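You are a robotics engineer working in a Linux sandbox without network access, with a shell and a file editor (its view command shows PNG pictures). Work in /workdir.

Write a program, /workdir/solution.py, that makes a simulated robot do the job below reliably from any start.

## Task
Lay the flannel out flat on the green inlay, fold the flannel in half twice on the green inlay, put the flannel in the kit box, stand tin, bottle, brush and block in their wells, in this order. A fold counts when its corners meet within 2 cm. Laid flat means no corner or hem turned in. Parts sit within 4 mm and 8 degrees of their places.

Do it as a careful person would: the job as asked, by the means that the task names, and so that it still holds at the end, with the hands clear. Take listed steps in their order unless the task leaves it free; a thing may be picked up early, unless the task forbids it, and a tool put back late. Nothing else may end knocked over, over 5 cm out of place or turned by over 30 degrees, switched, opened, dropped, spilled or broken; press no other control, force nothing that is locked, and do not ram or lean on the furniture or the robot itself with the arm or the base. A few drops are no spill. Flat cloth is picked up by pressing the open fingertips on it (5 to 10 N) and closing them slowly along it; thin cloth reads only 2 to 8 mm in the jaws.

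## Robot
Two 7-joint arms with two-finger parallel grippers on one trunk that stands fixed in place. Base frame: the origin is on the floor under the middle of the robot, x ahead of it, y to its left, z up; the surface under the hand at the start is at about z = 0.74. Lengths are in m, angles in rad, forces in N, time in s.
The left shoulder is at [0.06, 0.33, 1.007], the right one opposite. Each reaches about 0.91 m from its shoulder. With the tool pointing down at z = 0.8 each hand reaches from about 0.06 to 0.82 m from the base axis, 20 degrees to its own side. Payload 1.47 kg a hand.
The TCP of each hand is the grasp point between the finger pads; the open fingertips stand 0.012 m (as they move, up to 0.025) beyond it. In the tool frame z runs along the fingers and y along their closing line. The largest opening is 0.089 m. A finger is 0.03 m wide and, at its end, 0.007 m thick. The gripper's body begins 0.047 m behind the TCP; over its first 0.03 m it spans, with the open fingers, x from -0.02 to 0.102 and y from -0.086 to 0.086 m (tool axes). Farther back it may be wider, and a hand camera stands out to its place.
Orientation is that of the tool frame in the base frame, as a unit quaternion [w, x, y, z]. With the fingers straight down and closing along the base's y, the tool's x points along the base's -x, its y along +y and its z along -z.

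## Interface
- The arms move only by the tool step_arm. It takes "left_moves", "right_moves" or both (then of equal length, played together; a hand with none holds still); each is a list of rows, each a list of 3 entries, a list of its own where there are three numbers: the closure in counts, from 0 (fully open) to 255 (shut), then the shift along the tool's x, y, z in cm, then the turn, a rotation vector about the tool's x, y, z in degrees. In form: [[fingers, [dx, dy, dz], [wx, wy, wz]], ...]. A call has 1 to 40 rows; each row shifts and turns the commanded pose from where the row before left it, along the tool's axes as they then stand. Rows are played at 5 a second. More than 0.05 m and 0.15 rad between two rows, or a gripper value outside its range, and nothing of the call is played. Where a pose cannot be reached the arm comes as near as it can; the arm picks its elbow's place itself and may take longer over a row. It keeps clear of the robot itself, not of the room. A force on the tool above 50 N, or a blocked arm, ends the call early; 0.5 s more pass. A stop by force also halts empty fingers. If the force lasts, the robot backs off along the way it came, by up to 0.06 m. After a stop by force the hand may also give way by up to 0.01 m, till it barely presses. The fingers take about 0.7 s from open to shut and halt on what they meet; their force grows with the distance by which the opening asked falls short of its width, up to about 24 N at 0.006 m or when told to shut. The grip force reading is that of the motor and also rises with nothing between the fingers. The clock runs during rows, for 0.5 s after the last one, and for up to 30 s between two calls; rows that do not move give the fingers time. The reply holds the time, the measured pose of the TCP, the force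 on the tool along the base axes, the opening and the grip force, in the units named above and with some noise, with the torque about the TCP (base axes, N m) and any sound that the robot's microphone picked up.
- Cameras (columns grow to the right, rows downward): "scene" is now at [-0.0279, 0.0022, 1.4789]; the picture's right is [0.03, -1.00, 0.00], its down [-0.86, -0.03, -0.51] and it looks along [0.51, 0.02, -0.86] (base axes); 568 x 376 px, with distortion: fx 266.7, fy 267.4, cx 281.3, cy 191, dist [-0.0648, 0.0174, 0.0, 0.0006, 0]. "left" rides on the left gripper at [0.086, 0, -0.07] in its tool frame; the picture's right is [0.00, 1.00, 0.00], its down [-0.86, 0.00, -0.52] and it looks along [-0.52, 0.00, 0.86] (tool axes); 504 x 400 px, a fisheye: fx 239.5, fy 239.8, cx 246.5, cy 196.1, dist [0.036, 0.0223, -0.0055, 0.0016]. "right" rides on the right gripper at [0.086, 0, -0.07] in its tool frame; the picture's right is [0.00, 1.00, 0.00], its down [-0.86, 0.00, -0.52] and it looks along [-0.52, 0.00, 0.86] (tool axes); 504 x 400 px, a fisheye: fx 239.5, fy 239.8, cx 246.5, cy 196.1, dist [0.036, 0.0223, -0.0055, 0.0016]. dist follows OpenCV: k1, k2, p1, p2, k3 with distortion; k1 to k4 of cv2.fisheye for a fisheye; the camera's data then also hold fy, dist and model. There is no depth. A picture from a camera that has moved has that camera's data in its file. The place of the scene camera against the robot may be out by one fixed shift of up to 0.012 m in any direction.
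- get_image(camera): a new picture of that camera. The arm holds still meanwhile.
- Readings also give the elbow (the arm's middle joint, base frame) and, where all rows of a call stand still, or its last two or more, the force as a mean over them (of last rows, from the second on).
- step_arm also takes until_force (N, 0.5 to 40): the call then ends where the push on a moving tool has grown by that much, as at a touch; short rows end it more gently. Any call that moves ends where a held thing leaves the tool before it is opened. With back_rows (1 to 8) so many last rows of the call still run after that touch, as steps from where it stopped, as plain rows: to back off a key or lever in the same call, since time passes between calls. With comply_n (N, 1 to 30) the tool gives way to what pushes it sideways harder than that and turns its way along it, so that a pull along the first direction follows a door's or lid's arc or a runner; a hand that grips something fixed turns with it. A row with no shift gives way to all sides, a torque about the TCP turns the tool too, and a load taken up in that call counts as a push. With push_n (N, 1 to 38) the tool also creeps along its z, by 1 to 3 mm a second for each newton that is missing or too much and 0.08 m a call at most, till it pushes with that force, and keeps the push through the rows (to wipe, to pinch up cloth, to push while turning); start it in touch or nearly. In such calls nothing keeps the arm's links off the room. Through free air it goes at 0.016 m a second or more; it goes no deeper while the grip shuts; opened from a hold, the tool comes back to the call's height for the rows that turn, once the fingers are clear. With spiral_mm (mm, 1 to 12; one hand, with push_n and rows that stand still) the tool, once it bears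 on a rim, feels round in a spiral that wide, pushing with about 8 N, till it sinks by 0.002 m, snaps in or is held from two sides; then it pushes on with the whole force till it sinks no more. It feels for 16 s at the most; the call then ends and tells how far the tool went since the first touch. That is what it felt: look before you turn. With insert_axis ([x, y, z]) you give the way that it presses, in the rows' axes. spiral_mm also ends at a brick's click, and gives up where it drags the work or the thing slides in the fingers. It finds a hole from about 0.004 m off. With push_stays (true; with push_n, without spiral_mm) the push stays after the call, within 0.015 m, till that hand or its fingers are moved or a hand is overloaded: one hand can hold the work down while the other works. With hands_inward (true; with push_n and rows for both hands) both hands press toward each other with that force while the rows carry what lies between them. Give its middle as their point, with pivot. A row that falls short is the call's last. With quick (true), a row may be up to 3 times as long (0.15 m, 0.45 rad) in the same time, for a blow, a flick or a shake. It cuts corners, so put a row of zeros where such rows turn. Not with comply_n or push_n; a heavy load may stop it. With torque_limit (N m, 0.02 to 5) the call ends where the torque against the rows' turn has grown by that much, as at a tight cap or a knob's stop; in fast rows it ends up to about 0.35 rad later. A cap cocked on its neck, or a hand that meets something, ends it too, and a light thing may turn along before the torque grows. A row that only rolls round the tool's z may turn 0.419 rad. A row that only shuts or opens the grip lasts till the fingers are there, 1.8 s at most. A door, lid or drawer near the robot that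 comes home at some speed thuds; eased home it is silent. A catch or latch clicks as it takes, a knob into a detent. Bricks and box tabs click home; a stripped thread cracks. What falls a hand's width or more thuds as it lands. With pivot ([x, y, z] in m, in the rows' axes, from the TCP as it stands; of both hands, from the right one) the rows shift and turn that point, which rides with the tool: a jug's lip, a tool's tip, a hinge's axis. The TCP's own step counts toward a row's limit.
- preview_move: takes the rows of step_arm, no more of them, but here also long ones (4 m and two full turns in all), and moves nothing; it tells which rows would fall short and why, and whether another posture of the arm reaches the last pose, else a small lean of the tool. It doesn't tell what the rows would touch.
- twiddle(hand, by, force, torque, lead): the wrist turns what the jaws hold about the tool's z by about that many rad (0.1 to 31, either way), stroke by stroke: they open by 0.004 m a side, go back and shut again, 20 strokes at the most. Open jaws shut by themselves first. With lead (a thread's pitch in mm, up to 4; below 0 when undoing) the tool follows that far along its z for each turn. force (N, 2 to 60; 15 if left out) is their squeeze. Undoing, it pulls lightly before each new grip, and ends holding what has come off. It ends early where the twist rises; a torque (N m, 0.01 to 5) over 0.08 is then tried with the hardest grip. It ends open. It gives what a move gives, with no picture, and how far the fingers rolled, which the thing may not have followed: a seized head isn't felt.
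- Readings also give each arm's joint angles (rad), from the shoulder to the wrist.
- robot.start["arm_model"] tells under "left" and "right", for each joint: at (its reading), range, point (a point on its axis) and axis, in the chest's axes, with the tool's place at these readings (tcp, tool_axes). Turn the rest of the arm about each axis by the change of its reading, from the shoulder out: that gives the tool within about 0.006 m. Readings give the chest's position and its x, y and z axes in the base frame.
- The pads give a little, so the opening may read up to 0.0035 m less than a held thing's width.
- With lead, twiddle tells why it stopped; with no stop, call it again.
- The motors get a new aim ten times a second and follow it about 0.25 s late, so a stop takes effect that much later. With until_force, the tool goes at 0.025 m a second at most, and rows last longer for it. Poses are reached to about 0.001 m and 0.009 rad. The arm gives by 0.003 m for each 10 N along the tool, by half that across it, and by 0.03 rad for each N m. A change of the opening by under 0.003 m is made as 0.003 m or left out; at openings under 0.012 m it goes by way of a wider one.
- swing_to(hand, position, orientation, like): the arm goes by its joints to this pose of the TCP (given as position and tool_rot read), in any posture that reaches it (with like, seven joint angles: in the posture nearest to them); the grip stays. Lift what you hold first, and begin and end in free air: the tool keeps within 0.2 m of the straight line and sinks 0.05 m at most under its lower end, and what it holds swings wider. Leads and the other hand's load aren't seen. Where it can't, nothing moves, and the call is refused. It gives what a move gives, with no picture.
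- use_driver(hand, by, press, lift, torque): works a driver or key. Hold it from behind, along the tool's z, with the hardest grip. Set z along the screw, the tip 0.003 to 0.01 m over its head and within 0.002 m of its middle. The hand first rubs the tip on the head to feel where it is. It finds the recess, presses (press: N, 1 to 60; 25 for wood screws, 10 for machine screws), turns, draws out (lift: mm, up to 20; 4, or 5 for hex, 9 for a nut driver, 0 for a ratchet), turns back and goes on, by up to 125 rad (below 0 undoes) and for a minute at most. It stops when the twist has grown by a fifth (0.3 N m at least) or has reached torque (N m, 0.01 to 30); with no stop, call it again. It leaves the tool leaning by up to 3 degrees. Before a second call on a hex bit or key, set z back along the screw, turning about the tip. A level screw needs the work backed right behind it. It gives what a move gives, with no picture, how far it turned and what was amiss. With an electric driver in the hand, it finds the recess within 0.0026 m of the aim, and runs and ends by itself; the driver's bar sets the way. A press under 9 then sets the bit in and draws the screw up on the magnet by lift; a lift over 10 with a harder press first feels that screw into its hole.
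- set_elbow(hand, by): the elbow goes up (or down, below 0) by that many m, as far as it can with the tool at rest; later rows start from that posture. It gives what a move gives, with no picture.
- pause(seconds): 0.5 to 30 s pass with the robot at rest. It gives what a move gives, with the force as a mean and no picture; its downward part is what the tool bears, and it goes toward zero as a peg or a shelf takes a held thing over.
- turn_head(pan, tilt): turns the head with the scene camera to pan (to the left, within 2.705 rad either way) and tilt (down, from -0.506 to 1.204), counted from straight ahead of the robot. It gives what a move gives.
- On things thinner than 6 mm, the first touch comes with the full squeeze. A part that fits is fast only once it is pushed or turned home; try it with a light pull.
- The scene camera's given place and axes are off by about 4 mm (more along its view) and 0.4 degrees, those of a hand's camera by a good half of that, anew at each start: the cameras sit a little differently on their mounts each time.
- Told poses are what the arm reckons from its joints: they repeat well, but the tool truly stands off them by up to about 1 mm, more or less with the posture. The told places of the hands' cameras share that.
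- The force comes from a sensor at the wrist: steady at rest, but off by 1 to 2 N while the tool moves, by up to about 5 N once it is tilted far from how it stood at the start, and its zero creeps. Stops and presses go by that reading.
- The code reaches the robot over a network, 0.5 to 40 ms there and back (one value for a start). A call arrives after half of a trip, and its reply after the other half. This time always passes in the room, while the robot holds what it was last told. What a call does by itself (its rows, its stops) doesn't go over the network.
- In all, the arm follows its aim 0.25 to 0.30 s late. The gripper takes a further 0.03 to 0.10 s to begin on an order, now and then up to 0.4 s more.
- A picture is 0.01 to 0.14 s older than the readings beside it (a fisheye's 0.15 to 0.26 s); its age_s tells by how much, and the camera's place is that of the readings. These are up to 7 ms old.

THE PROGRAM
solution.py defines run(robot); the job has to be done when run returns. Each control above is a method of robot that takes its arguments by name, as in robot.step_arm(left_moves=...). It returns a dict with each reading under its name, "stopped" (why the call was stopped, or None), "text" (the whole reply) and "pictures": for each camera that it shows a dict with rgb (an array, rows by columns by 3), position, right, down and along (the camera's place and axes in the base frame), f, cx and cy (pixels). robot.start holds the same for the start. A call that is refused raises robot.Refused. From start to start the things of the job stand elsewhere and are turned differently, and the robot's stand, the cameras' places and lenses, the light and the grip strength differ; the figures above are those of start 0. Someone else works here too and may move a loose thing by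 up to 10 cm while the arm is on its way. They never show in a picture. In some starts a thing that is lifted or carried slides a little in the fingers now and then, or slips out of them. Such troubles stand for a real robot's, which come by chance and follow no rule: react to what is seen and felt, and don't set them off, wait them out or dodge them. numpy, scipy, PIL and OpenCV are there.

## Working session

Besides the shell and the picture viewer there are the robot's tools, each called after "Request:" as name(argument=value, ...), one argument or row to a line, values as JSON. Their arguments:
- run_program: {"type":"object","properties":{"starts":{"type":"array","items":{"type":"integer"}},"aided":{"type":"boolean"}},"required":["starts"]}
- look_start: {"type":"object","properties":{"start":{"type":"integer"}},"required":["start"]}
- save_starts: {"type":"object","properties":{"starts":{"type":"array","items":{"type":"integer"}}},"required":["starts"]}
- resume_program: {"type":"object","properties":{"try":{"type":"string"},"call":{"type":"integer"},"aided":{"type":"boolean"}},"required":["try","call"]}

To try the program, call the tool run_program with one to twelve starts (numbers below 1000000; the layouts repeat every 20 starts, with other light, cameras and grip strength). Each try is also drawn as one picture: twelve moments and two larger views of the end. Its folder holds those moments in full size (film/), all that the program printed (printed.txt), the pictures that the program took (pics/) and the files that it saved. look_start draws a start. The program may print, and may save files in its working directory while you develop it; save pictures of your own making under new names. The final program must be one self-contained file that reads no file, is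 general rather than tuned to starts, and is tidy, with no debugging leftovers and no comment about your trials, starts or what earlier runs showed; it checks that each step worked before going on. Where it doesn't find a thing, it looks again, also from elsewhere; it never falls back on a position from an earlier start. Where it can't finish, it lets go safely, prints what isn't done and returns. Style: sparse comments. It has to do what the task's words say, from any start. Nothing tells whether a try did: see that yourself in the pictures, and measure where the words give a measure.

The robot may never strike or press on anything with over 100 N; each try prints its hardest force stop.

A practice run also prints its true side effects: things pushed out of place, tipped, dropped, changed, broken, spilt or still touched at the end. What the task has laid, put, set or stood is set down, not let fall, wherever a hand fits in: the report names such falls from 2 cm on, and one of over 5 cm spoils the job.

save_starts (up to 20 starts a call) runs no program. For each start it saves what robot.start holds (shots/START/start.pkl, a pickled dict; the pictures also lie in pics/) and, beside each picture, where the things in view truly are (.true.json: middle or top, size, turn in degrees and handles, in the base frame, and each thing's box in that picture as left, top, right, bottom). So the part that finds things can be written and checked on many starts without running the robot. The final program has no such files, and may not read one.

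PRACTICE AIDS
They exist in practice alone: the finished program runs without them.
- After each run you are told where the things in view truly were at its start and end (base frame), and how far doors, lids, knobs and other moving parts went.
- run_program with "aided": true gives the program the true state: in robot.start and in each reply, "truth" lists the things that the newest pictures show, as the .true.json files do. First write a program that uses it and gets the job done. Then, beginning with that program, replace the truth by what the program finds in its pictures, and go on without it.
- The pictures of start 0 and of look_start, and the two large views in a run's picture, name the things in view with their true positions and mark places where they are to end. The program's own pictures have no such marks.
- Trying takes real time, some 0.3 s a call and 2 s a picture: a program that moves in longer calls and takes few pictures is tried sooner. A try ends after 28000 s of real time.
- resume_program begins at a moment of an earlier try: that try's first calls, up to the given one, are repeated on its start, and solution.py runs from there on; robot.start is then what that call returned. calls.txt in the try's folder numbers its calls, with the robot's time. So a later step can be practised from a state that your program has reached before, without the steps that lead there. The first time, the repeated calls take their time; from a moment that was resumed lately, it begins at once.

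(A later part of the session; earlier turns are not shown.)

```bash
cd /workdir; cat lg.sh; ./lg.sh 062
```

```text
#!/bin/bash
# compact cloth log: ./lg.sh 027 [starts]
r=$1; shift
for d in $(if [ $# -gt 0 ]; then for n in "$@"; do echo runs/${r}_start$n; done; else ls -d runs/${r}_start* | sort -V; fi); do echo "== $d"
grep -E "^(variant|VIEW|DRAW|SPREAD|PINCH|GOFAIL|GONE|MOVED|ABANDON|PULL|TURN_OVER|DRAPE|LIFTED|UNPINCH|WIPE_OPEN|FLATTEN|FOLD|FOLDED|INTO_BOX|INBOX|FETCH|CRASH|END|NOTE)" $d/log.txt | sed -E 's/^SPREAD.*, (-?1)\)/s\1/; s/^PINCH [0-9]+ True/P/; s/^PULL [0-9]+ True/PL/; s/^WIPE_OPEN [0-9]+/WIPE/; s/^DRAW [0-9]+ True/D/; s/, /,/g; s/0\.00//g; s/ FR,FL,NL,NR//; s/area 0?/a/; s/sides //; s/diag //; s/blunt /b/; s/stray /s/; s/open 0?//; s/ \| / /' | tr '\n' ' ' | sed 's/VIEW/\n/g'; echo; done
== runs/062_start72
variant 11 
 45 a.31 [218,279,352,1] [353,218] b71 s25 .3 d [90,184,233,117,274,107]  P [19] D P [19] D P [22] NOTE E10 
 78 a.36 [298,163,66,376] [395,198] b50 s18 .35 d [161,212,125,254,340,100]  P [15] D P [19] NOTE E10 
 99 a.70 [272,289,169,341] [410,348] b10 s10 .67 d [279,120,268,236,214,386]  s-1 P [22,19] NOTE flat 
 113 a.89 [327,312,240,310] [434,402] b28 s22 .85 d [296,304,278,227,420,354] tuck [7,87,14,17] WIPE  
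 123 a.85 [328,308,225,304] [424,394] b20 s16 .82 d [295,303,264,214,412,338] tuck [6,91,12,20] WIPE  
 135 a.85 [325,313,223,303] [423,394] b16 s12 .82 d [296,304,266,210,412,337] tuck [6,95,11,19] WIPE  
 147 a.87 [321,315,236,297] [422,401] b17 s16 .85 d [297,304,274,233,413,365] tuck [7,71,6,19] s-1 P [22,19] NOTE flat 
 161 a.96 [309,308,302,303] [428,436] b22 s16 .93 d [296,300,286,270,424,390] tuck [9,38,4,16] WIPE  
 170 a.97 [310,310,300,305] [429,437] b20 s15 .93 d [296,300,280,274,424,388] tuck [9,38,4,16] P [19,22] NOTE E28 DRAPE 179 True 
 182 a.71 [222,307,219,311] [381,378] b19 s15 .69 d [300,138,299,111,335,312] tuck [79,89,24,2] WIPE  
 192 a.71 [222,309,219,310] [382,378] b6 s5 .69 d [300,137,308,128,335,328] tuck [80,90,3,3] TURN_OVER 192  s-1 P [15,19] NOTE flat 
 207 a.99 [307,314,306,308] [441,432] b10 s7 .96 d [306,307,306,307,441,427] tuck [8,2,3,5] NOTE 139 5 PL 
 219 a1.01 [310,316,309,309] [440,439] b6 s4 .98 d [311,313,309,313,441,440] tuck [6,2,6,4] FLATTEN 219  NOTE flat 1931 [[0.576,0.396,0.743],[0.597,0.086,0.741],[0.285,0.065,0.742],[0.264,0.373,0.742]] P [19,19] NOTE flat DRAPE 229 True 
 232 a.51 [156,311,156,315] [351,348] b2 s3 .51 d [311,3,312,1,312,311]  FOLDED 1 True NOTE gather 239 True [33,41] NOTE flat DRAPE 242 True 
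 248 a.27 [155,166,158,159] [230,220] b10 s7 .26 d [16,20,6,11,7,25]  NOTE fold2 xy 23 3d 25 [[-3,1,2],[-8,-11,12],[3,4,5],[7,6,1]] stagger 1.41 
 256 a.26 [157,157,153,161] [224,220] b4 s3 .25 d [11,16,9,11,5,21]  NOTE jog xy 13 3d 21 [[-2,1,10],[-3,-7,18],[1,5,9],[5,2,1]] stagger 0.33 NOTE gather 266 True [44,37] NOTE boxmoved 268 False INTO_BOX 271  ABANDON 271 
 274 a.22 [160,135,158,130] [219,195] b8 s9 .21 d [12,21,16,5,16,15]  INBOX False [0.108,0.093] NOTE box xy 17 3d 21 [[-4,3,13],[-4,-6,21],[12,2,9],[-5,2,8]] False P [19] FETCH 281  ABANDON 284 
 287 a.24 [137,164,120,185] [230,201] b10 s18 .23 d [86,97,81,84,62,162]  P [15] D P [19] NOTE E10 NOTE trouble Trouble('time') ABANDON 305 END 306 3081 
== runs/062_start73
variant 8 
 41 a.30 [185,296,394,39] [412,197] b112 s27 .28 d [105,185,243,54,290,62]  P [2] D UNPINCH 60 UNPINCH 60 UNPINCH 66 UNPINCH 66 P [27] D P [27] NOTE E10 
 85 a.49 [157,240,204,309] [354,291] b13 s15 .47 d [273,153,248,92,315,251]  s-1 P [27,2] NOTE flat 
 100 a.95 [318,315,283,297] [435,423] b22 s15 .91 d [297,293,296,274,427,393] tuck [25,15,12,12] WIPE  
 109 a.95 [318,316,285,297] [435,423] b13 s10 .92 d [311,301,296,273,425,409] tuck [11,16,11,11] WIPE  
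 118 a.95 [314,316,284,297] [434,422] b13 s10 .91 d [310,299,297,273,425,408] tuck [10,17,12,13] SPREAD None P [2,31] NOTE E28 DRAPE 128 True 
 131 a.68 [210,307,207,317] [374,376] b9 s8 .66 d [310,135,305,112,349,312]  WIPE  
 141 a.68 [208,308,208,317] [374,377] b10 s7 .65 d [312,135,304,111,350,311]  TURN_OVER 141  s-1 P [24,17] NOTE flat 
 156 a.99 [301,309,318,305] [439,433] b12 s11 .94 d [303,301,305,296,441,410] tuck [9,16,5,10] WIPE  
 165 a.99 [300,308,319,305] [439,432] b8 s9 .94 d [303,301,308,300,441,416] tuck [9,9,5,10] WIPE  
 174 a.99 [299,307,319,307] [439,433] b8 s11 .94 d [303,301,308,300,441,416] tuck [9,9,6,10] NOTE side -2 10 PL 
 186 a.98 [305,308,313,305] [438,432] b7 s10 .95 d [302,299,313,303,443,418] tuck [10,5,3,8] NOTE 43 5 PL 
 196 a1.00 [305,311,316,308] [437,440] b7 s13 .96 d [307,305,314,306,442,429] tuck [10,6,2,6] FLATTEN 196  NOTE flat 1714 [[0.277,0.353,0.746],[0.271,0.046,0.752],[0.575,0.026,0.742],[0.583,0.34,0.749]] P [2,2] NOTE flat DRAPE 205 True 
 208 a.52 [320,157,315,156] [351,356] b11 s8 .51 d [310,19,317,11,323,304]  FOLDED 1 True NOTE gather 217 True [27,37] NOTE flat DRAPE 220 True 
 226 a.27 [157,154,167,160] [221,230] b9 s7 .26 d [15,22,8,18,19,22]  NOTE fold2 xy 22 3d 22 [[5,6,3],[10,5,17],[-10,-3,13],[-6,-8,9]] stagger 1.22 
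 234 a.26 [158,153,160,157] [224,221] b3 s4 .26 d [16,16,7,14,13,20]  NOTE jog xy 16 3d 20 [[4,3,1],[7,4,17],[-6,-1,9],[-5,-7,5]] stagger 0.34 NOTE gather 245 True [44,61] NOTE boxmoved 248 False INTO_BOX 251  ABANDON 251 
 255 a.24 [154,151,145,159] [218,212] b4 s3 .25 d [31,22,19,25,14,18]  INBOX True [0.088,0.091] NOTE box xy 23 3d 31 [[-11,6,8],[12,2,28],[-9,1,21],[7,-10,16]] True NOTE items 2492 END 418 3314 
== runs/062_start74
variant 9 
 40 a.26 [206,197,291,33] [300,221] b32 s24 .26 d [126,154,211,101,277,65]  DRAW 40 False ABANDON 40 
 42 a.27 [211,192,286,37] [295,228] b27 s25 .26 d [126,154,211,101,277,65]  DRAW 42 False ABANDON 42 
 44 a.27 [210,190,285,38] [295,227] b26 s25 .26 d [126,154,211,101,277,65]  DRAW 44 False ABANDON 44 
 46 a.27 [223,183,277,39] [287,240] b30 s25 .26 d [126,154,211,101,277,65]  DRAW 46 False ABANDON 46 
 48 a.25 [203,177,299,41] [310,217] b39 s24 .26 d [126,154,211,101,277,65]  DRAW 48 False ABANDON 48 
 50 a.26 [204,196,292,37] [301,220] b33 s24 .26 d [126,154,211,101,277,65]  DRAW 50 False ABANDON 50 
 52 a.27 [217,189,282,38] [292,234] b26 s25 .26 d [126,154,211,101,277,65]  DRAW 52 False ABANDON 52 
 54 a.26 [206,173,297,43] [309,219] b37 s31 .26 d [126,154,211,101,277,65]  DRAW 54 False ABANDON 54 
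 56 a.26 [210,190,285,36] [295,226] b26 s25 .26 d [126,154,211,101,277,65]  DRAW 56 False ABANDON 56 
 58 a.27 [217,189,282,38] [292,233] b26 s25 .26 d [126,154,211,101,277,65]  DRAW 58 False ABANDON 58 
 60 a.24 [206,161,293,43] [304,218] b34 s26 .26 d [126,154,211,101,277,65]  DRAW 60 False ABANDON 60 
 62 a.27 [215,191,285,36] [295,231] b26 s24 .26 d [126,154,211,101,277,65]  DRAW 62 False ABANDON 62 
 64 a.26 [206,169,298,45] [310,219] b38 s29 .26 d [126,154,211,101,277,65]  DRAW 64 False ABANDON 64 
 66 a.27 [210,193,288,37] [298,226] b29 s24 .26 d [126,154,211,101,277,65]  DRAW 66 False ABANDON 66 
 68 a.27 [224,188,280,38] [289,241] b32 s24 .26 d [126,154,211,101,277,65]  DRAW 68 False ABANDON 68 
 70 a.25 [206,166,297,40] [309,216] b38 s26 .26 d [126,154,211,101,277,65]  DRAW 70 False ABANDON 70 
 72 a.25 [206,164,289,44] [300,220] b30 s27 .26 d [126,154,211,101,277,65]  DRAW 72 False ABANDON 72 
 74 a.27 [218,187,281,37] [291,235] b27 s24 .26 d [126,154,211,101,277,65]  DRAW 74 False ABANDON 74 
 76 a.26 [207,193,289,36] [297,224] b28 s25 .26 d [126,154,211,101,277,65]  DRAW 76 False ABANDON 76 
 78 a.26 [206,191,288,37] [298,222] b29 s25 .26 d [126,154,211,101,277,65]  DRAW 78 False ABANDON 78 
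 80 a.27 [212,193,288,35] [297,227] b28 s24 .26 d [126,154,211,101,277,65]  NOTE trouble Trouble('the flannel does not lie flat') ABANDON 80 END 81 242 
== runs/062_start75
variant 7 
 40 a.29 [183,269,370,49] [390,198] b96 s25 .27 d [102,186,238,65,289,61]  P [2] D P [17] D P [25] NOTE E10 
 73 a.51 [195,299,125,330] [386,313] b7 s10 .48 d [304,94,293,181,392,200]  s-1 P [2,25] NOTE flat 
 87 a.97 [305,309,311,298] [442,423] b8 s8 .95 d [312,296,301,301,440,415] tuck [8,6,4,5] NOTE side -170 11 PL 
 99 a.98 [304,305,312,308] [444,424] b7 s9 .95 d [312,292,314,305,442,421] tuck [9,8,1,8] NOTE 143 11 PL 
 110 a1.01 [313,312,314,307] [436,445] b6 s11 .99 d [315,303,314,313,440,440] tuck [7,2,3,10] FLATTEN 110  NOTE flat 922 [[0.593,0.292,0.741],[0.643,-0.019,0.743],[0.345,-0.072,0.741],[0.285,0.236,0.741]] P [2,2] NOTE flat DRAPE 120 True 
 123 a.51 [157,315,157,311] [353,347] b8 s5 .51 d [314,2,314,4,317,311]  FOLDED 1 True NOTE gather 130 True [28,31] NOTE flat DRAPE 133 True 
 139 a.27 [171,161,160,155] [227,230] b14 s10 .27 d [2,18,7,25,20,23]  NOTE fold2 xy 25 3d 25 [[-9,-6,1],[-8,-4,2],[6,7,3],[13,5,3]] stagger 1.98 
 147 a.26 [161,155,161,157] [226,222] b7 s5 .26 d [2,11,8,19,12,19]  NOTE jog xy 19 3d 19 [[-7,-4,1],[-7,-2,2],[3,3,5],[11,3,5]] stagger 0.65 NOTE gather 157 True [48,48] NOTE boxmoved 159 False INTO_BOX 162  ABANDON 162 
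 165 a.25 [150,153,162,149] [226,208] b8 s6 .25 d [1,15,14,3,15,4]  INBOX True [0.1,0.094] NOTE box xy 15 3d 15 [[-4,-1,13],[-4,-1,14],[10,4,9],[-2,-3,11]] True NOTE items 1631 END 289 2261 
== runs/062_start76
variant 4 
 42 a.26 [326,143,31,414] [419,160] b129 s24 .26 d [106,179,221,104,285,83]  P [25] D P [25] NOTE E10 
 63 a.71 [343,305,107,405] [476,323] b42 s23 .7 d [302,301,264,201,445,140] tuck [110,41,2,3] s-1 P [15,25] NOTE flat 
 77 a.98 [310,314,299,306] [444,424] b7 s7 .94 d [303,311,307,302,443,422] tuck [2,3,1,10] NOTE side -90 11 PL 
 89 a.99 [307,312,310,305] [442,431] b5 s5 .97 d [306,310,307,315,447,428] tuck [2,6,2,5] NOTE 137 7 PL 
 104 a1.01 [308,318,311,308] [444,436] b6 s5 .98 d [314,314,309,314,446,438] tuck [3,5,2,5] FLATTEN 104  NOTE flat 809 [[0.391,-0.039,0.744],[0.372,0.274,0.741],[0.685,0.297,0.744],[0.704,-0.011,0.741]] P [0.01,2] NOTE flat DRAPE 114 True 
 117 a.51 [312,156,314,155] [354,345] b3 s3 .5 d [311,13,316,7,312,315]  FOLDED 1 True NOTE gather 124 True [32,32] NOTE flat DRAPE 127 True 
 133 a.27 [159,157,162,158] [227,223] b10 s7 .26 d [13,10,7,9,7,12]  NOTE fold2 xy 9 3d 13 [[1,4,10],[4,-5,1],[-2,2,4],[-5,-3,8]] stagger 0.64 
 141 a.26 [150,162,159,152] [217,224] b10 s6 .25 d [17,10,4,8,9,13]  NOTE jog xy 12 3d 17 [[0,4,15],[4,-7,2],[-1,0,7],[-4,1,9]] stagger 0.64 NOTE gather 151 True [4,8] NOTE boxmoved 153 False INTO_BOX 156  ABANDON 156 
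 159 a.24 [157,144,147,165] [219,214] b11 s8 .25 d [18,13,5,14,19,13]  INBOX True [0.091,0.093] NOTE box xy 17 3d 19 [[9,6,18],[4,-7,7],[-8,-1,11],[-5,2,13]] True NOTE items 1513 END 313 2180 
== runs/062_start77
variant 2 
 42 a.32 [222,267,361,21] [373,227] b72 s25 .3 d [103,196,244,99,298,72]  P [19] D P [31] NOTE E10 
 63 a.74 [308,307,154,357] [449,339] b5 s6 .72 d [306,302,294,153,446,226] tuck [112,9,1,0] SPREAD None P [15] D P [19] NOTE E10 
 83 a.54 [302,356,315,121] [436,258] b75 s33 .52 d [273,267,253,151,103,357]  s1 UNPINCH 92 UNPINCH 92 P [28,28] NOTE E28 
 106 a.52 [368,26,263,381] [386,274] b74 s27 .5 d [210,220,261,174,93,334]  P [25] D UNPINCH 125 UNPINCH 125 P [28] D P [28] NOTE E10 GOFAIL 139 [28,28] ABANDON 141 
 144 a.39 [407,155,230,311] [527,173] b123 s26 .37 d [112,281,174,223,377,158]  P [19] D P [25] NOTE E10 
 165 a.75 [298,303,178,330] [433,345] b8 s7 .72 d [184,251,301,294,425,257] tuck [93,3,9,6] s-1 P [19,28] NOTE flat 
 180 a.92 [296,305,301,295] [441,406] b19 s15 .88 d [282,285,293,298,434,383] tuck [27,11,5,6] WIPE  
 189 a.93 [296,307,304,294] [441,407] b11 s8 .89 d [298,298,294,298,435,405] tuck [6,9,4,8] NOTE side 5 13 PL 
 199 a.96 [305,305,303,305] [442,418] b7 s6 .92 d [298,295,307,300,435,413] tuck [8,4,3,4] NOTE 135 14 PL 
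 212 a.99 [311,305,310,309] [434,439] b6 s4 .96 d [305,304,311,307,436,432] tuck [6,4,5,3] FLATTEN 212  NOTE flat 2534 [[0.282,0.031,0.741],[0.587,0.041,0.755],[0.584,0.345,0.741],[0.273,0.338,0.741]] P [19,19] NOTE flat DRAPE 221 True 
 224 a.51 [156,311,156,314] [352,346] b6 s4 .49 d [23,291,4,309,306,294]  FOLDED 1 True NOTE gather 231 True [31,4] NOTE flat DRAPE 234 True 
 240 a.27 [161,155,164,162] [228,225] b8 s6 .25 d [21,28,64,71,16,57]  NOTE fold2 xy 71 3d 71 [[-21,11,5],[-14,-8,0],[-8,19,1],[42,-21,0]] stagger 1.18 
 248 a.26 [163,159,152,155] [228,216] b3 s3 .25 d [19,24,69,71,9,56]  NOTE jog xy 70 3d 71 [[-18,12,3],[-11,-6,1],[-12,18,1],[42,-25,1]] stagger 0.27 MOVED INTO_BOX 253  ABANDON 253 
 259 a.25 [162,156,148,155] [223,216] b5 s3 .25 d [19,24,69,71,9,56]  INBOX False [0.121,0.364] NOTE box xy 70 3d 71 [[-18,12,3],[-11,-6,1],[-12,18,1],[42,-25,1]] False MOVED INTO_BOX 265  ABANDON 265 
 271 a.25 [160,157,149,154] [222,215] b4 s3 .25 d [19,24,69,71,9,56]  INBOX False [0.121,0.364] NOTE box xy 70 3d 71 [[-18,12,3],[-11,-6,1],[-12,18,1],[42,-25,1]] False NOTE gather 281 True [47,37] NOTE boxmoved 283 False INTO_BOX 286  ABANDON 286 
 290 a.23 [168,157,151,121] [217,204] b8 s8 .23 d [19,30,62,57,16,46]  INBOX True [0.09,0.092] NOTE box xy 62 3d 62 [[-14,7,17],[-9,-10,9],[-13,20,7],[36,-18,7]] True NOTE items 3288 END 304 3336 
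== runs/062_start78
variant 0 
 40 a.20 [259,61,162,169] [284,175] b37 s13 .19 d [106,127,176,68,231,68]  P [2] D UNPINCH 60 UNPINCH 60 UNPINCH 66 UNPINCH 66 UNPINCH 72 UNPINCH 72 UNPINCH 78 UNPINCH 78 PINCH 78 False [0.0464] DRAW 78 False ABANDON 79 
 82 a.24 [325,73,194,224] [383,169] b52 s17 .24 d [117,159,301,39,274,142]  P [2] D GONE left [0.43,0.108] DRAW 95 False ABANDON 95 
 98 a.27 [261,191,181,240] [411,137] b72 s28 .27 d [139,194,303,54,332,119]  P [23] D P [29] D P [23] NOTE E10 
 130 a.28 [41,308,127,328] [333,318] b16 s17 .27 d [120,175,68,225,293,109]  P [2] D UNPINCH 149 UNPINCH 149 UNPINCH 155 UNPINCH 155 UNPINCH 161 UNPINCH 161 UNPINCH 167 UNPINCH 167 PINCH 167 False [0.0461] DRAW 167 False ABANDON 168 
 171 a.25 [342,64,98,403] [398,136] b93 s16 .24 d [115,209,272,36,294,82]  P [2] D P [23] D P [72] NOTE E28 
 204 a.64 [284,286,136,332] [406,324] b12 s16 .61 d [258,266,144,279,160,401]  s-1 P [29,2] NOTE flat 
 219 a.96 [312,309,296,302] [422,440] b12 s8 .92 d [290,306,301,306,425,426] tuck [2,16,2,9] WIPE  
 228 a.96 [306,297,302,310] [438,421] b11 s9 .92 d [290,306,306,307,425,430] tuck [2,15,2,4] WIPE  
 238 a.96 [307,294,301,311] [435,422] b9 s8 .92 d [290,306,306,307,425,430] tuck [3,15,1,4] s1 P [23,23] NOTE E28 NOTE trouble Trouble('time') ABANDON 249 END 252 3122 
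== runs/062_start79
variant 10 
 40 a.31 [235,215,311,36] [327,245] b33 s19 .3 d [108,190,235,75,285,44]  P [25] D P [29] NOTE E10 
 61 a.35 [407,29,203,312] [430,199] b7 s12 .35 d [194,270,278,174,443,28]  UNPINCH 69 UNPINCH 69 P [25] D P [22] NOTE E10 
 88 a.68 [258,292,194,302] [406,334] b21 s25 .65 d [229,259,137,289,422,176]  s-1 P [14,29] NOTE flat 
 103 a.96 [293,307,309,307] [447,413] b19 s13 .92 d [297,262,309,306,445,381] tuck [0,1,43,1] WIPE  
 113 a.97 [300,308,306,308] [445,419] b20 s15 .93 d [283,266,309,306,445,373] tuck [2,0,47,1] s1 P [25,14] NOTE E10 
 131 a.97 [304,311,303,305] [439,426] b8 s6 .94 d [305,312,302,310,444,424] tuck [3,5,5,3] NOTE 132 8 PL 
 146 a1.00 [308,317,311,306] [441,437] b4 s6 .97 d [311,316,312,314,447,438] tuck [5,6,3,1] NOTE 132 5 PL 
 159 a1.02 [310,316,315,309] [443,440] b4 s6 .98 d [313,316,315,313,447,442] tuck [4,5,1,2] FLATTEN 159  NOTE flat 1363 [[0.687,0.317,0.748],[0.374,0.332,0.741],[0.356,0.017,0.741],[0.671,4,0.741]] P [22,22] NOTE flat DRAPE 169 True 
 172 a.52 [159,315,158,315] [353,351] b4 s2 .51 d [8,316,5,314,319,311]  FOLDED 1 True NOTE gather 179 True [29,36] NOTE flat DRAPE 182 True 
 188 a.27 [160,158,162,160] [227,227] b3 s4 .26 d [18,14,9,3,8,18]  NOTE fold2 xy 17 3d 18 [[-6,-2,5],[11,4,1],[-1,2,9],[-5,-5,6]] stagger 0.50 
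 196 a.26 [150,160,161,153] [218,224] b5 s6 .25 d [13,13,7,5,1,15]  NOTE jog xy 12 3d 15 [[-2,1,10],[7,1,0],[-1,2,10],[-4,-4,9]] stagger 0.70 NOTE gather 206 True [43,4] NOTE boxmoved 208 False INTO_BOX 211  ABANDON 211 
 214 a.24 [161,131,155,156] [221,205] b5 s5 .24 d [14,14,15,5,19,13]  INBOX True [0.091,0.088] NOTE box xy 19 3d 19 [[-6,-4,19],[-2,1,7],[9,7,14],[-1,-3,19]] True NOTE items 2056 END 407 2743 
== runs/062_start80
variant 6 
 40 a.27 [189,247,358,47] [380,196] b79 s21 .26 d [106,181,232,60,287,56]  P [19] D P [19] NOTE E28 
 61 a.64 [306,308,95,382] [444,318] b5 s5 .63 d [306,302,291,201,445,117]  s-1 P [19,19] NOTE flat 
 78 a.96 [308,307,299,304] [444,417] b4 s4 .94 d [300,300,311,308,445,416] tuck [2,4,1,4] NOTE side 91 10 PL 
 90 a.98 [302,308,311,304] [444,422] b4 s4 .95 d [303,315,312,305,445,427] tuck [2,4,6,6] NOTE side -88 9 PL 
 100 a.99 [312,307,307,308] [445,427] b3 s5 .97 d [307,314,311,314,447,433] tuck [0,4,8,4] NOTE 140 11 PL 
 113 a1.02 [313,313,312,309] [442,439] b3 s5 .99 d [315,314,316,315,444,448] tuck [0,5,6,2] FLATTEN 113  NOTE flat 812 [[0.289,-0.081,0.745],[0.26,0.233,0.741],[0.573,0.26,0.741],[0.603,-0.055,0.741]] P [26,19] NOTE flat DRAPE 122 True 
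 125 a.51 [316,156,313,155] [351,351] b3 s2 .51 d [317,4,317,6,314,320]  FOLDED 1 True NOTE gather 132 True [29,29] NOTE flat DRAPE 135 True 
 141 a.28 [156,171,161,163] [234,226] b16 s15 .27 d [8,5,34,37,7,39]  NOTE fold2 xy 39 3d 39 [[4,8,8],[9,7,2],[5,4,2],[-19,-20,3]] stagger 2.24 
 149 a.27 [159,168,153,161] [229,224] b12 s10 .26 d [11,5,23,30,10,28]  NOTE jog xy 28 3d 30 [[5,7,12],[8,4,2],[3,2,3],[-15,-14,2]] stagger 1.62 
 157 a.27 [160,166,150,161] [228,222] b12 s9 .26 d [12,5,23,30,11,28]  NOTE jog xy 28 3d 30 [[4,8,13],[8,4,2],[3,3,3],[-14,-14,3]] stagger 1.60 
 165 a.26 [160,164,147,160] [227,220] b9 s7 .26 d [13,5,21,28,12,26]  NOTE jog xy 26 3d 28 [[3,7,14],[8,4,2],[3,2,3],[-13,-13,2]] stagger 1.20 P [26] D P [29] D ABANDON 187 
 193 a.19 [218,173,171,46] [214,205] b32 s17 .19 d [135,121,18,28,18,114]  P [26] D P [19] D P [19] NOTE E28 
 225 a.78 [303,309,182,333] [436,355] b8 s11 .76 d [315,296,277,167,442,237] tuck [122,16,5,2] s-1 P [19,19] NOTE flat 
 239 a.94 [298,310,299,301] [438,415] b10 s8 .92 d [301,303,298,282,440,395] tuck [23,8,5,8] NOTE side 89 11 PL 
 251 a.96 [308,308,292,307] [441,417] b7 s8 .93 d [303,315,300,283,442,405] tuck [19,4,8,9] NOTE side -90 14 PL 
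 261 a.97 [302,307,304,305] [439,422] b7 s8 .94 d [305,314,294,304,446,413] tuck [17,5,8,7] NOTE mid 4 11 PL 
 271 a.98 [309,308,310,302] [443,426] b8 s6 .96 d [310,311,296,299,445,414] tuck [16,6,5,2] NOTE side 5 9 PL 
 281 a.99 [309,305,307,315] [444,429] b9 s7 .96 d [308,312,305,298,446,418] tuck [17,5,6,1] NOTE 137 9 PL 
 294 a1.01 [308,311,311,314] [441,439] b10 s7 .98 d [310,315,305,302,445,425] tuck [18,4,5,3] NOTE 137 5 PL 
 307 a1.01 [310,312,311,314] [442,440] b9 s6 .98 d [311,317,305,302,445,428] tuck [17,4,6,2] WIPE  
 316 a1.01 [310,312,309,314] [442,439] b9 s6 .98 d [311,317,303,301,445,425] tuck [18,4,6,3] s1 P [29,16] NOTE E10 
 333 a.97 [301,314,305,305] [440,426] b8 s8 .94 d [314,307,289,290,438,410] tuck [20,4,4,4] NOTE side 91 9 PL 
 346 a.99 [310,314,302,306] [439,431] b8 s7 .96 d [313,314,294,290,440,415] tuck [18,3,2,3] NOTE side -89 9 PL 
 359 a.99 [307,315,309,304] [439,435] b6 s8 .97 d [315,314,293,301,443,421] tuck [17,6,2,3] NOTE 138 5 PL 
 374 a1.00 [307,314,310,310] [440,438] b6 s7 .97 d [316,315,299,302,444,426] tuck [16,6,3,1] FLATTEN 374  NOTE flat 2984 [[0.359,-0.099,0.745],[0.34,0.216,0.741],[0.654,0.233,0.748],[0.659,-0.066,0.741]] NOTE trouble Trouble('time') ABANDON 374 END 375 2988 
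== runs/062_start81
variant 1 
 45 a.27 [228,186,318,31] [333,231] b40 s23 .26 d [106,170,206,128,275,79]  P [21] D P [21] NOTE E28 
 66 a.67 [326,304,97,388] [453,317] b21 s13 .66 d [302,295,259,198,436,140]  s-1 P [21,23] NOTE flat 
 80 a.95 [298,315,301,295] [443,411] b8 s6 .94 d [310,301,302,304,444,416] tuck [5,2,3,4] NOTE side 5 13 PL 
 90 a.97 [309,308,298,307] [446,418] b4 s5 .96 d [308,307,315,301,447,424] tuck [5,4,2,3] NOTE side -91 11 PL 
 102 a.98 [310,306,303,309] [445,423] b3 s3 .97 d [310,307,312,312,449,429] tuck [3,2,3,2] NOTE 137 13 PL 
 115 a1.01 [311,311,310,312] [441,439] b3 s3 1.0 d [314,314,317,314,444,446] tuck [3,3,3,3] FLATTEN 115  NOTE flat 867 [[0.285,8,0.745],[0.275,0.322,0.742],[0.589,0.332,0.745],[0.599,0.015,0.741]] P [21,21] NOTE flat DRAPE 124 True 
 127 a.51 [314,155,310,158] [349,349] b3 s3 .51 d [316,5,318,9,315,320]  FOLDED 1 True NOTE gather 134 True [23,36] NOTE flat DRAPE 137 True 
 143 a.28 [171,182,152,149] [229,232] b19 s14 .28 d [24,8,51,36,17,57]  NOTE fold2 xy 57 3d 57 [[2,-2,9],[12,18,1],[7,14,5],[-21,-29,2]] stagger 2.62 
 151 a.27 [166,172,153,152] [229,226] b14 s11 .27 d [19,8,47,37,14,49]  NOTE jog xy 49 3d 49 [[4,0,12],[8,15,1],[5,13,8],[-18,-27,1]] stagger 1.91 
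 159 a.27 [165,168,152,153] [228,222] b11 s11 .26 d [18,7,43,36,13,44]  NOTE jog xy 44 3d 44 [[5,0,17],[7,13,4],[5,12,11],[-15,-25,1]] stagger 1.53 
 167 a.26 [162,160,151,156] [225,219] b7 s10 .26 d [17,7,34,34,11,36]  NOTE jog xy 36 3d 36 [[6,2,18],[6,11,4],[3,9,10],[-14,-20,1]] stagger 1.03 UNPINCH 175 UNPINCH 175 UNPINCH 181 UNPINCH 181 UNPINCH 187 UNPINCH 187 UNPINCH 193 UNPINCH 193 PINCH 193 False [0.0463] DRAW 193 False ABANDON 194 
 197 a.27 [165,158,140,189] [232,228] b17 s22 .26 d [71,78,24,34,14,96]  P [16] D P [68] NOTE E10 
 220 a.65 [250,277,183,305] [388,332] b3 s12 .63 d [209,296,101,288,370,260]  s-1 P [23,29] NOTE flat 
 234 a.91 [284,295,309,298] [425,413] b20 s15 .89 d [289,294,295,301,417,417] tuck [6,21,3,17] WIPE  
 243 a.92 [283,295,313,299] [427,413] b11 s15 .9 d [305,294,296,303,430,417] tuck [6,9,2,17] WIPE  
 252 a.92 [283,297,313,299] [430,412] b12 s15 .9 d [305,294,296,303,430,417] tuck [5,10,3,17] SPREAD None P [21,99] NOTE E28 DRAPE 261 True 
 264 a.68 [304,217,310,205] [375,370] b6 s8 .66 d [130,307,111,313,327,337]  WIPE  
 274 a.68 [305,217,309,205] [374,371] b6 s7 .67 d [130,307,111,314,329,336]  WIPE  
 283 a.68 [306,217,307,205] [375,369] b8 s8 .66 d [130,307,110,311,329,334]  TURN_OVER 283  s-1 P [23,21] NOTE flat 
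 298 a.91 [296,282,308,298] [420,416] b6 s8 .88 d [307,288,292,304,412,430] tuck [10,1,2,10] NOTE side 0 19 PL 
 310 a.91 [292,285,308,297] [423,413] b5 s8 .89 d [309,291,299,304,417,434] tuck [4,2,1,9] P [21,23] NOTE E28 DRAPE 320 True 
 323 a.66 [221,281,211,307] [358,371] b12 s11 .65 d [131,285,129,295,309,326]  WIPE  NOTE trouble Trouble('time') ABANDON 330 END 332 3022 
== runs/062_start82
variant 5 
 40 a.29 [288,166,32,362] [377,178] b86 s30 .28 d [125,162,201,182,278,97]  P [21] D P [21] NOTE E10 
 61 a.64 [302,309,91,385] [443,321] b6 s7 .63 d [305,299,292,201,445,114]  s-1 P [21,23] NOTE flat 
 75 a.97 [300,310,312,299] [444,419] b7 s5 .95 d [307,301,306,307,443,420] tuck [2,5,1,5] NOTE side 6 11 PL 
 87 a.98 [306,306,306,310] [447,420] b5 s5 .96 d [306,303,315,305,445,423] tuck [1,4,4,4] NOTE 138 16 PL 
 97 a1.02 [313,313,314,312] [444,442] b4 s3 1.0 d [312,315,315,313,441,447] tuck [1,2,3,3] FLATTEN 97  NOTE flat 731 [[0.339,-0.117,0.747],[0.321,0.194,0.741],[0.636,0.209,0.746],[0.652,-0.106,0.743]] P [21,21] NOTE flat DRAPE 106 True 
 109 a.52 [314,156,315,157] [354,350] b4 s2 .51 d [313,5,316,9,311,318]  FOLDED 1 True NOTE gather 116 True [23,87] NOTE flat DRAPE 119 True 
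 125 a.28 [171,162,167,157] [228,237] b12 s10 .29 d [16,8,22,24,15,27]  NOTE fold2 xy 27 3d 27 [[3,8,10],[10,-3,1],[4,-6,5],[-17,-1,1]] stagger 1.71 
 133 a.28 [159,170,160,162] [232,229] b11 s10 .28 d [20,7,20,20,19,25]  NOTE jog xy 25 3d 25 [[3,10,11],[8,-7,1],[2,-8,4],[-14,4,3]] stagger 0.58 NOTE gather 143 True [39,44] NOTE boxmoved 145 False INTO_BOX 148  ABANDON 148 
 151 a.21 [161,131,162,116] [212,194] b15 s11 .21 d [37,5,25,32,34,29]  INBOX False [0.096,0.104] NOTE box xy 36 3d 37 [[13,20,18],[-4,-12,9],[-3,-10,13],[-7,1,35]] False P [28] FETCH 158  ABANDON 161 
 164 a.18 [168,128,123,122] [176,204] b23 s18 .18 d [115,81,127,46,85,152]  UNPINCH 172 UNPINCH 172 UNPINCH 178 UNPINCH 178 UNPINCH 184 UNPINCH 184 UNPINCH 190 UNPINCH 190 PINCH 190 False [0.046] DRAW 190 False ABANDON 191 
 194 a.20 [145,130,136,141] [187,202] b26 s19 .19 d [122,90,71,30,62,106]  UNPINCH 202 UNPINCH 202 P [28] D UNPINCH 219 UNPINCH 219 UNPINCH 225 UNPINCH 225 UNPINCH 231 UNPINCH 231 UNPINCH 237 UNPINCH 237 PINCH 237 False [0.0465] DRAW 237 False ABANDON 238 
 244 a.30 [180,137,205,213] [193,309] b52 s25 .29 d [182,130,113,7,109,182]  P [23] D P [28] D P [37] NOTE E10 NOTE trouble Trouble('time') ABANDON 273 END 274 3240 
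== runs/062_start83
variant 3 
 41 a.29 [249,173,38,295] [307,195] b46 s28 .28 d [90,179,232,162,269,141]  P [21] D P [24] NOTE E10 
 62 a.58 [293,310,68,391] [440,309] b9 s6 .56 d [303,296,291,238,439,69]  s-1 P [18,21] NOTE flat 
 76 a.98 [311,309,304,305] [441,428] b8 s11 .94 d [306,303,309,301,444,418] tuck [3,3,7,1] NOTE 137 8 PL 
 89 a1.01 [309,311,315,314] [445,438] b5 s6 .97 d [305,312,313,311,444,433] tuck [4,1,6,1] NOTE 137 5 PL 
 102 a1.02 [309,313,317,316] [445,442] b4 s6 .98 d [307,313,313,311,443,437] tuck [3,1,6,1] FLATTEN 102  NOTE flat 795 [[0.274,-1,0.742],[0.262,0.306,0.749],[0.574,0.325,0.747],[0.585,0.012,0.741]] P [21,24] NOTE flat DRAPE 111 True 
 114 a.52 [156,315,158,316] [353,352] b4 s3 .51 d [308,13,314,1,314,308]  FOLDED 1 True NOTE gather 121 True [24,77] NOTE flat DRAPE 124 True 
 130 a.28 [188,159,156,158] [231,236] b20 s15 .27 d [10,8,34,36,6,40]  NOTE fold2 xy 40 3d 40 [[4,9,5],[12,5,1],[6,3,6],[-22,-16,1]] stagger 2.83 
 138 a.28 [178,157,160,158] [229,232] b16 s14 .27 d [11,8,27,28,8,35]  NOTE jog xy 35 3d 35 [[2,7,1],[12,2,1],[5,1,4],[-20,-11,1]] stagger 2.28 
 146 a.28 [172,159,163,159] [230,232] b13 s11 .28 d [14,8,23,24,11,29]  NOTE jog xy 29 3d 29 [[2,9,3],[12,-1,1],[5,-1,5],[-17,-6,1]] stagger 1.80 
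 154 a.28 [170,161,166,161] [231,235] b12 s10 .28 d [17,9,21,21,15,27]  NOTE jog xy 27 3d 27 [[1,10,4],[11,-3,1],[5,-4,8],[-16,-3,5]] stagger 1.62 UNPINCH 162 UNPINCH 162 UNPINCH 168 UNPINCH 168 UNPINCH 174 UNPINCH 174 UNPINCH 180 UNPINCH 180 PINCH 180 False [0.0465] DRAW 180 False ABANDON 181 
 184 a.28 [165,154,174,163] [232,231] b7 s7 .27 d [24,26,14,11,23,27]  UNPINCH 195 UNPINCH 195 UNPINCH 201 UNPINCH 201 P [28] D P [24] D P [24] NOTE None ABANDON 225 
 232 a.33 [295,165,182,195] [365,195] b38 s13 .32 d [251,17,219,67,262,210]  P [21] D P [21] D P [88] NOTE E10 
 264 a.53 [145,302,193,309] [336,360] b25 s17 .5 d [308,58,290,54,307,301]  s-1 P [18,21] NOTE flat NOTE trouble Trouble('time') ABANDON 276 END 279 3146 
```

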